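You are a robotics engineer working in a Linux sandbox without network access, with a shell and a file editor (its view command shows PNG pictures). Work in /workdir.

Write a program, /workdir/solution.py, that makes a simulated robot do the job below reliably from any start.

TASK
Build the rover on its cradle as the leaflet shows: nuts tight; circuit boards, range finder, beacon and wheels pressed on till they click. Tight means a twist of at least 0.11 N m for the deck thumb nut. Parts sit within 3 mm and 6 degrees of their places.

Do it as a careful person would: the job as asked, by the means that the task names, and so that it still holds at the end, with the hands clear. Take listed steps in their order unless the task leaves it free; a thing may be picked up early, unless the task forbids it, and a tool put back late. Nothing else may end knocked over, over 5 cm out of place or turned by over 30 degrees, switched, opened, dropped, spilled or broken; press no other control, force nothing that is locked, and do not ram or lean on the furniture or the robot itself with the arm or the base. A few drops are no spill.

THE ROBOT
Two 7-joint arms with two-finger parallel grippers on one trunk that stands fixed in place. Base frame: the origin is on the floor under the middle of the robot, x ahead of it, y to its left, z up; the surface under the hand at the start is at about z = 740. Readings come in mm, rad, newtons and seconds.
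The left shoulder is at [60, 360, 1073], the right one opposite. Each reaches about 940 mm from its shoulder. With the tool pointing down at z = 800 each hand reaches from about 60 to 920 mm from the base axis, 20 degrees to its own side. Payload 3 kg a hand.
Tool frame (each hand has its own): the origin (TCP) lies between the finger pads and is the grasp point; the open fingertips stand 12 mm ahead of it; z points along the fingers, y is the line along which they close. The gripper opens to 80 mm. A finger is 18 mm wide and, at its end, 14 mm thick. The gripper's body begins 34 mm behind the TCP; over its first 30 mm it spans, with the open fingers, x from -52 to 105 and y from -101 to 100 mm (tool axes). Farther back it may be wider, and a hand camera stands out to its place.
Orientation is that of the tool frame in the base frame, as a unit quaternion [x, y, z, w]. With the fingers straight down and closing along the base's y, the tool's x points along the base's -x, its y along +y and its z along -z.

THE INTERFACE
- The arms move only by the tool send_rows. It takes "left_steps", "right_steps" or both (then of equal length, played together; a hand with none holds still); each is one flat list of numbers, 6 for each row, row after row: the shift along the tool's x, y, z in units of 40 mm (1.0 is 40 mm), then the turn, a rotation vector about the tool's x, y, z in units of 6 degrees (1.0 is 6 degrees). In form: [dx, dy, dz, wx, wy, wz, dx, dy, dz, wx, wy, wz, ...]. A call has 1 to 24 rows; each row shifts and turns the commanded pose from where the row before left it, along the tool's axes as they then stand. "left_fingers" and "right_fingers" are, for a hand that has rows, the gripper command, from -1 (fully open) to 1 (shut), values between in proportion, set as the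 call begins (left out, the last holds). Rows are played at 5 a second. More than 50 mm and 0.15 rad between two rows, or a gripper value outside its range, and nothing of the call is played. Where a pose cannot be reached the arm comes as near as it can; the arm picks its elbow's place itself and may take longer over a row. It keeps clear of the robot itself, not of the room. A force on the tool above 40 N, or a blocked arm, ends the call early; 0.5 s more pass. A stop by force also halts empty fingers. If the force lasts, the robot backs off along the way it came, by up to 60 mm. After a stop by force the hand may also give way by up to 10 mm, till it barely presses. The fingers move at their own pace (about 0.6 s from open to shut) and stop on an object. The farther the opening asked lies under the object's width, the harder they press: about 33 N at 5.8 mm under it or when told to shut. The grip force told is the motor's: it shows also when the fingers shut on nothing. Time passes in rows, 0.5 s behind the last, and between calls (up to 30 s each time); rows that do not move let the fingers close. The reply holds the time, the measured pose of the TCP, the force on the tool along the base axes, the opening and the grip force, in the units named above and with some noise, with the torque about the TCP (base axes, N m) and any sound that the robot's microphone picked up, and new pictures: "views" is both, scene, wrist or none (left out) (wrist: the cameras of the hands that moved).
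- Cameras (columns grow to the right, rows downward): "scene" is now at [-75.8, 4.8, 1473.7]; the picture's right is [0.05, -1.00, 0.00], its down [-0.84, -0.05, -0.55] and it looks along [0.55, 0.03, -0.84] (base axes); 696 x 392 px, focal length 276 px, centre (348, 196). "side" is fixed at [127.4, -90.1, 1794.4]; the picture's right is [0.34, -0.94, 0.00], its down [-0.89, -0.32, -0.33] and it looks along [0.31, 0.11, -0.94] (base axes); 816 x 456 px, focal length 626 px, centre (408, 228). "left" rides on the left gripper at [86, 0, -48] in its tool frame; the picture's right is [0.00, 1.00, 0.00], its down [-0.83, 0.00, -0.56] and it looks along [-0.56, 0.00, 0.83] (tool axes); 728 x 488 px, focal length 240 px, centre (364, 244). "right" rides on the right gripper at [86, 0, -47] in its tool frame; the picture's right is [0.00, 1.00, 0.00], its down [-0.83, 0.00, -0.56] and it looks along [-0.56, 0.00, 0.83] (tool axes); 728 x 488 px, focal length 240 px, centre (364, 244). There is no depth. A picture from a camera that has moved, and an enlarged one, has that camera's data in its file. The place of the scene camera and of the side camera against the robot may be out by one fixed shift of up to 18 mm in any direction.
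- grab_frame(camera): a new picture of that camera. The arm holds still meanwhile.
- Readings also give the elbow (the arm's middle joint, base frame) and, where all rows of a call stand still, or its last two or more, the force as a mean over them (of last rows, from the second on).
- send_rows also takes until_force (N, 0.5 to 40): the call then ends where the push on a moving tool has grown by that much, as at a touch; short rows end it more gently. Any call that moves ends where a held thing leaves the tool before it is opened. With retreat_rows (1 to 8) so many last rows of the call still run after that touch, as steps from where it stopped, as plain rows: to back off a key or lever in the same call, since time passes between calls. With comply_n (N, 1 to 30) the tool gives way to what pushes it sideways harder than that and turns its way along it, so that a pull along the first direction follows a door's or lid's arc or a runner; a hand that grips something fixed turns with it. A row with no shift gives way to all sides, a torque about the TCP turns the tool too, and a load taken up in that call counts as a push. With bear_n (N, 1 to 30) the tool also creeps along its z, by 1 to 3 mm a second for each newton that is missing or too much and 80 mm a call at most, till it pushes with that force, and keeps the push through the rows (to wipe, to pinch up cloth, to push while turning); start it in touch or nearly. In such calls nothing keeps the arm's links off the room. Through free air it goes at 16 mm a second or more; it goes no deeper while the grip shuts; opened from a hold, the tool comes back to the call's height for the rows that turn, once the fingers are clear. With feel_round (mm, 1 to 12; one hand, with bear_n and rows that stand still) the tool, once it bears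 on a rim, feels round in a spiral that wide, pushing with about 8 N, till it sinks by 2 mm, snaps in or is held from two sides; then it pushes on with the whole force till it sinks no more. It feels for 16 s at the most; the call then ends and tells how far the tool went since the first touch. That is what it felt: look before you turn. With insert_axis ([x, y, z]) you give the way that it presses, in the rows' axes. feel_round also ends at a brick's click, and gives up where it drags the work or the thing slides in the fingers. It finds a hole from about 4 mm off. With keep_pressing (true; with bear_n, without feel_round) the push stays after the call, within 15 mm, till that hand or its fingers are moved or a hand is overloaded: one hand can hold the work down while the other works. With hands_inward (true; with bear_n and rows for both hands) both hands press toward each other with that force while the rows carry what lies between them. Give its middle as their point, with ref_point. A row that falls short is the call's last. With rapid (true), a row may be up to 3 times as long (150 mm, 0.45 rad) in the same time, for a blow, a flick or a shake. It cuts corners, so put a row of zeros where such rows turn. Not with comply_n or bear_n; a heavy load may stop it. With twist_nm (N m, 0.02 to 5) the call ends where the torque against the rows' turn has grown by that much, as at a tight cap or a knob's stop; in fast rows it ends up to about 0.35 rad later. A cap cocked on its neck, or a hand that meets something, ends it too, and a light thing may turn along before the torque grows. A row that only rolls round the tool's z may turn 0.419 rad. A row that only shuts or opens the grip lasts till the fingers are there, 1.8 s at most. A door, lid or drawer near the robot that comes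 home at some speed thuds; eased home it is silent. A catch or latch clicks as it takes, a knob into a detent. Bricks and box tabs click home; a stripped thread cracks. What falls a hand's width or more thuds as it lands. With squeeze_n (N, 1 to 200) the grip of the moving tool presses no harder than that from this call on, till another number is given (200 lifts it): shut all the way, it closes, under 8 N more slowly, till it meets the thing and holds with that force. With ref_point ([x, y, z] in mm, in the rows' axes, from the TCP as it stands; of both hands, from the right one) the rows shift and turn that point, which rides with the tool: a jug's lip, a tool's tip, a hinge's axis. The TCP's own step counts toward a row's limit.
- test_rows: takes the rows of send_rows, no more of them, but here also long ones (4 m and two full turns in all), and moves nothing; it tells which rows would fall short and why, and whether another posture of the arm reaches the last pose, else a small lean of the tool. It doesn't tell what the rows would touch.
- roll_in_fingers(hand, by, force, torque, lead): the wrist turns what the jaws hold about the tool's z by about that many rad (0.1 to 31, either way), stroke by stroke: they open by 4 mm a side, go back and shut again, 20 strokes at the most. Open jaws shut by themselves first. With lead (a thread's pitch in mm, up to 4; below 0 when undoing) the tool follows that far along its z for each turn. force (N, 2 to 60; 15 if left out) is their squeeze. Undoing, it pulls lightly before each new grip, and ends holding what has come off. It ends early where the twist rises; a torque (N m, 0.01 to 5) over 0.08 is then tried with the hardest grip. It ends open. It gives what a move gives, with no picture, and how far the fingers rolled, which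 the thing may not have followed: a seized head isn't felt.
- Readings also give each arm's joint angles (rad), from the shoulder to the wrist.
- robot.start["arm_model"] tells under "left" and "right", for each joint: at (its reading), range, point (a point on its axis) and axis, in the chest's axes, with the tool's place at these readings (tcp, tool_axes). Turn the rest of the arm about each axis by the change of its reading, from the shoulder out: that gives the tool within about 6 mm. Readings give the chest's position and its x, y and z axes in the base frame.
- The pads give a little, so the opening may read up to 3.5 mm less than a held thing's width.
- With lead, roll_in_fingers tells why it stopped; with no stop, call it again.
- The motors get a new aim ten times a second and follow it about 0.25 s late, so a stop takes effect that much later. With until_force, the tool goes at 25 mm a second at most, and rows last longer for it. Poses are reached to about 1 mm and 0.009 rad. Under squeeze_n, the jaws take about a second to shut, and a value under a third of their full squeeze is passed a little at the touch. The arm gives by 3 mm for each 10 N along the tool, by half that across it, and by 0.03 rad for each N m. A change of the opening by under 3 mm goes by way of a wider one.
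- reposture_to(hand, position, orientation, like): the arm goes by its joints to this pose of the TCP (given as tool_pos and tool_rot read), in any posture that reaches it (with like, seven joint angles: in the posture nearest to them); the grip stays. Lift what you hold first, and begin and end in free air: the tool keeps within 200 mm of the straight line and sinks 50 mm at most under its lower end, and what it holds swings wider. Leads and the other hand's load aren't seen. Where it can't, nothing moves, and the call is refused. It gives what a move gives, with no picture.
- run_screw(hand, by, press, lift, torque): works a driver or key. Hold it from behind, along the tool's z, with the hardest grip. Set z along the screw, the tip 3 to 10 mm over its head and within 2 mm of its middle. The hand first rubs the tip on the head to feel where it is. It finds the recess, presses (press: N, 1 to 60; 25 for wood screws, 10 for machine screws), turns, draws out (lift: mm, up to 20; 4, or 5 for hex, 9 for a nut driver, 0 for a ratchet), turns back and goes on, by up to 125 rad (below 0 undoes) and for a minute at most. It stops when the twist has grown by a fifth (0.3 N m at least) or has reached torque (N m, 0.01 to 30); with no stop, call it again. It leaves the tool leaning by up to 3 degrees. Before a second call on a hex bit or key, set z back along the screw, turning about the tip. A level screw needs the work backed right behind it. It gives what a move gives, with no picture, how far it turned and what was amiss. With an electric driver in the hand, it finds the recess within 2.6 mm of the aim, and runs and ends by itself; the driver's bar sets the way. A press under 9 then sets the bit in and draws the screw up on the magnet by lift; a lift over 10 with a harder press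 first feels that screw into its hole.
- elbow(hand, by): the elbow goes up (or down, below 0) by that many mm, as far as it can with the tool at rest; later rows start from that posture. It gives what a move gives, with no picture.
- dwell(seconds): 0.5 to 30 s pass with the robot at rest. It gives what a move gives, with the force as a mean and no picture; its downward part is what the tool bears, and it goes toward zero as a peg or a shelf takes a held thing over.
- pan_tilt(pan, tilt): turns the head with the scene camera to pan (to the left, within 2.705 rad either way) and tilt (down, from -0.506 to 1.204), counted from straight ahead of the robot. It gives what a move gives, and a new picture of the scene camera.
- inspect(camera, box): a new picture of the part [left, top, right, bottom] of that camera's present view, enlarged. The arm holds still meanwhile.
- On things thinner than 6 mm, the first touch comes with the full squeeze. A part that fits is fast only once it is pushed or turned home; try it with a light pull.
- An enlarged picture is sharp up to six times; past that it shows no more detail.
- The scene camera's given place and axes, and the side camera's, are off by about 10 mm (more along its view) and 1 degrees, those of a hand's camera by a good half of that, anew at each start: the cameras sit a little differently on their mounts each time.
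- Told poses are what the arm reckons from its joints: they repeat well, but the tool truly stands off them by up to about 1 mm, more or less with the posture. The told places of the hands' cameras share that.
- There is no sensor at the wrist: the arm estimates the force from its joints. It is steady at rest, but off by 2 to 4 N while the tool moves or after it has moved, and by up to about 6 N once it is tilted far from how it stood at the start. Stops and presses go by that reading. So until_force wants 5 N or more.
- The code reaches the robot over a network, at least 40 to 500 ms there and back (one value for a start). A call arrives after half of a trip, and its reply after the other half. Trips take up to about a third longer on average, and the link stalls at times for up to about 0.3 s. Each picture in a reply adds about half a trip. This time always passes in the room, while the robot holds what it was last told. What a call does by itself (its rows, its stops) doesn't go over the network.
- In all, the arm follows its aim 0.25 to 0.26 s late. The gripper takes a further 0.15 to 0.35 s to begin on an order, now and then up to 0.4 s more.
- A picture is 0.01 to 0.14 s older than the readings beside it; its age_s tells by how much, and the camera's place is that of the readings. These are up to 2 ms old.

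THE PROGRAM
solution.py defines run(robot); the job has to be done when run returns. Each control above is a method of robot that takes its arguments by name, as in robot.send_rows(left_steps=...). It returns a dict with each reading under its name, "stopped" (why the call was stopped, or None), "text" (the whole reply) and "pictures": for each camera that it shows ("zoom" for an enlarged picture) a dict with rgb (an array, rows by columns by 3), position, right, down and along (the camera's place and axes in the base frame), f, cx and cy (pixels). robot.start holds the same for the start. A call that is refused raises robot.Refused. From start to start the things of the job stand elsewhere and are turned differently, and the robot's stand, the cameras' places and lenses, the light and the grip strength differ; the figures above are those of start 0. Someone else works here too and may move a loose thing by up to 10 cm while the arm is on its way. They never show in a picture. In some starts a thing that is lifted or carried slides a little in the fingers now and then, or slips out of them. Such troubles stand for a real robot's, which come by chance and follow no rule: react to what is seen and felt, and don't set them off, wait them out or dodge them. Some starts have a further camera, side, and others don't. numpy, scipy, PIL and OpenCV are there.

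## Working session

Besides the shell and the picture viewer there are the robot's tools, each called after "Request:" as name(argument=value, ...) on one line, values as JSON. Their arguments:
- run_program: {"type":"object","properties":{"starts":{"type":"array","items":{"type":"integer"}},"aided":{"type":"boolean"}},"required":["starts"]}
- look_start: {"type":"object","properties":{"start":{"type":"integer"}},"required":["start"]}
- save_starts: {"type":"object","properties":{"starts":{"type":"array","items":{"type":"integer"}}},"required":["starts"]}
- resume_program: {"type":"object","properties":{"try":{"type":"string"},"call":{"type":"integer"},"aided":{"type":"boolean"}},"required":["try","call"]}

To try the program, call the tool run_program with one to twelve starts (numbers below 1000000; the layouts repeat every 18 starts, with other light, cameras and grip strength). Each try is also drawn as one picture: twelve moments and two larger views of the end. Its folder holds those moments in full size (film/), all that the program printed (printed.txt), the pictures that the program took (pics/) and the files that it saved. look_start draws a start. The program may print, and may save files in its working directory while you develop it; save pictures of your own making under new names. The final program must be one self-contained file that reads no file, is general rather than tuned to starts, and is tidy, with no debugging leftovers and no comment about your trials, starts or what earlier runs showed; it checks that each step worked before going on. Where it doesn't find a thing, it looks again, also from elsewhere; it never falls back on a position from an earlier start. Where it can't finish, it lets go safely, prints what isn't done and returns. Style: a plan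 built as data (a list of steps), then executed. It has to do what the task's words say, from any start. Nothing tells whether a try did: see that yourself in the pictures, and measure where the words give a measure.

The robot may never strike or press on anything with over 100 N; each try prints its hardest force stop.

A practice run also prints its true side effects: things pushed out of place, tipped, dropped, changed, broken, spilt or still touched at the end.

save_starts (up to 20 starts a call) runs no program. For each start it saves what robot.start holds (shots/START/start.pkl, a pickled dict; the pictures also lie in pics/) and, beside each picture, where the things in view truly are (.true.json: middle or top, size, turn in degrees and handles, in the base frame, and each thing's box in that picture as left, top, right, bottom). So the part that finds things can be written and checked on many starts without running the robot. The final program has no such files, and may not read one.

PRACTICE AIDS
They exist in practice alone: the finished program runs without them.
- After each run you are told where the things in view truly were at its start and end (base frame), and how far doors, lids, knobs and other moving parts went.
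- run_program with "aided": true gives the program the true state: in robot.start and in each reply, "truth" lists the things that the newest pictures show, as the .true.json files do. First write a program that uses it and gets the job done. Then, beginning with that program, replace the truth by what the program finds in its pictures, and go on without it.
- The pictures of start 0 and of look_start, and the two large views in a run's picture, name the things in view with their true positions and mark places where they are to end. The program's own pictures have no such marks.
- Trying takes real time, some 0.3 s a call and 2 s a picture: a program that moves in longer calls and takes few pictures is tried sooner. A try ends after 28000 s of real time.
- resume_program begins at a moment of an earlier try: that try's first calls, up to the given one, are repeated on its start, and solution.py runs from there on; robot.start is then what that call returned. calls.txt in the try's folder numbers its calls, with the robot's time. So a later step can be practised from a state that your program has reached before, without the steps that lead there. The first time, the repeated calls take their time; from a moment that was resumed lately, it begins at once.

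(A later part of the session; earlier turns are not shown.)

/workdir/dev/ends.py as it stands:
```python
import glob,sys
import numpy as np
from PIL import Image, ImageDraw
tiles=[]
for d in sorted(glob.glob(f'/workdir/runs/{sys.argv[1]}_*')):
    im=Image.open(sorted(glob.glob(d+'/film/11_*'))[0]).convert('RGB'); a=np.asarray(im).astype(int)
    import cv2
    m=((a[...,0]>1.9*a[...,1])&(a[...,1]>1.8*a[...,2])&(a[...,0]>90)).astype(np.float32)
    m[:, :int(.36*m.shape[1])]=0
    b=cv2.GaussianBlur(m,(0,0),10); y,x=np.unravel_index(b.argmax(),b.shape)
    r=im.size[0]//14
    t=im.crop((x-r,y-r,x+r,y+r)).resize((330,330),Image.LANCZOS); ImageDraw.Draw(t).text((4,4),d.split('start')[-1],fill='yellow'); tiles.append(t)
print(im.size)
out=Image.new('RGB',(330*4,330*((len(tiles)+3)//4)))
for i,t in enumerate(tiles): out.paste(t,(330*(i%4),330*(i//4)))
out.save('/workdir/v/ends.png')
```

```bash
cd /workdir && python3 dev/ends.py 040; grep -n "inspect\|send_rows\|repost" runs/040_start304/calls.txt | sed -n 160,185p | cut -d: -f2 | tr '\n' ';'; python3 - <<'EOF'
import glob, json, cv2, numpy as np
fs=sorted(glob.glob('/workdir/runs/040_start304/pics/*_zoom.png'), key=lambda f:int(f.split('/')[-1].split('_')[0]))
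P=[(f,json.load(open(f[:-4]+'.json'))['position']) for f in fs]
# the last low pictures before the long survey
low=[(f,p) for f,p in P if p[2]<1000][-8:]
print([(f.split('/')[-1],p) for f,p in low])
ims=[]
for f,p in low:
    im=cv2.resize(cv2.imread(f),(485,325)); cv2.putText(im,f.split('/')[-1][:3],(4,16),0,.6,(0,255,255),2); ims.append(im)
cv2.imwrite('/workdir/v/x304.png',np.vstack([np.hstack(ims[:4]),np.hstack(ims[4:])]))
EOF
```

```text
(640, 400)
162 282.6 s inspect;163 285.9 s send_rows;164 287.7 s send_rows;165 291.8 s send_rows;166 293.2 s send_rows;167 294.4 s send_rows;168 294.7 s inspect;169 296.6 s send_rows;170 300.1 s reposture_to;171 303.7 s reposture_to;172 306.1 s send_rows;173 306.4 s inspect;174 308.6 s send_rows;175 308.9 s inspect;176 310.5 s send_rows;177 312.2 s send_rows;178 313.6 s send_rows;179 315.0 s send_rows;180 316.2 s reposture_to;181 319.1 s reposture_to;182 320.3 s send_rows;183 320.6 s inspect;184 324.3 s send_rows;185 325.9 s send_rows;186 327.1 s send_rows;187 333.6 s reposture_to;[('224_zoom.png', [654.9, -432.8, 863.1]), ('226_zoom.png', [655.6, -435.0, 791.3]), ('235_zoom.png', [505.2, -90.9, 960.4]), ('237_zoom.png', [507.5, -91.5, 927.7]), ('243_zoom.png', [507.6, -91.8, 934.3]), ('245_zoom.png', [507.4, -91.5, 969.7]), ('250_zoom.png', [463.1, -164.2, 956.6]), ('251_zoom.png', [463.1, -164.2, 956.6])]
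```

View /workdir/v/ends.png

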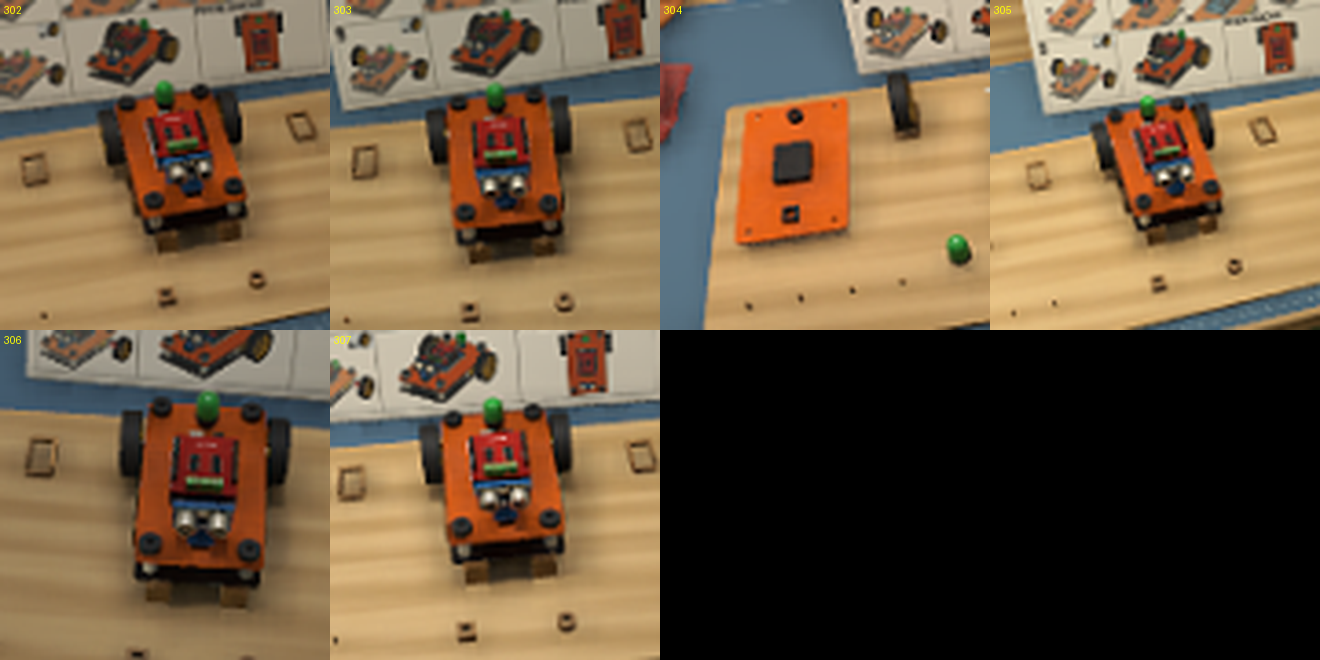

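View /workdir/v/x304.png

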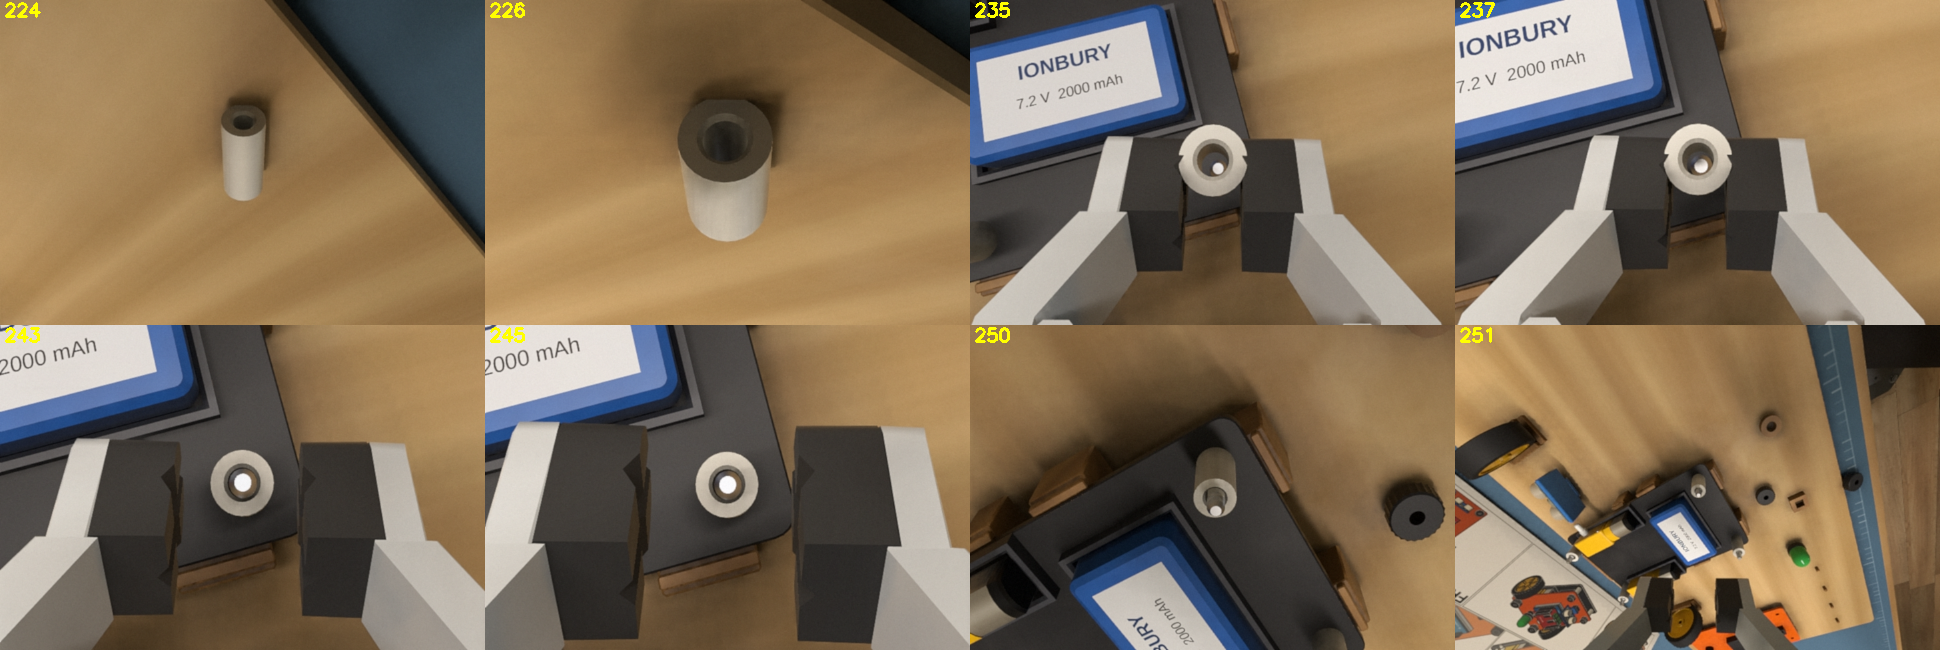

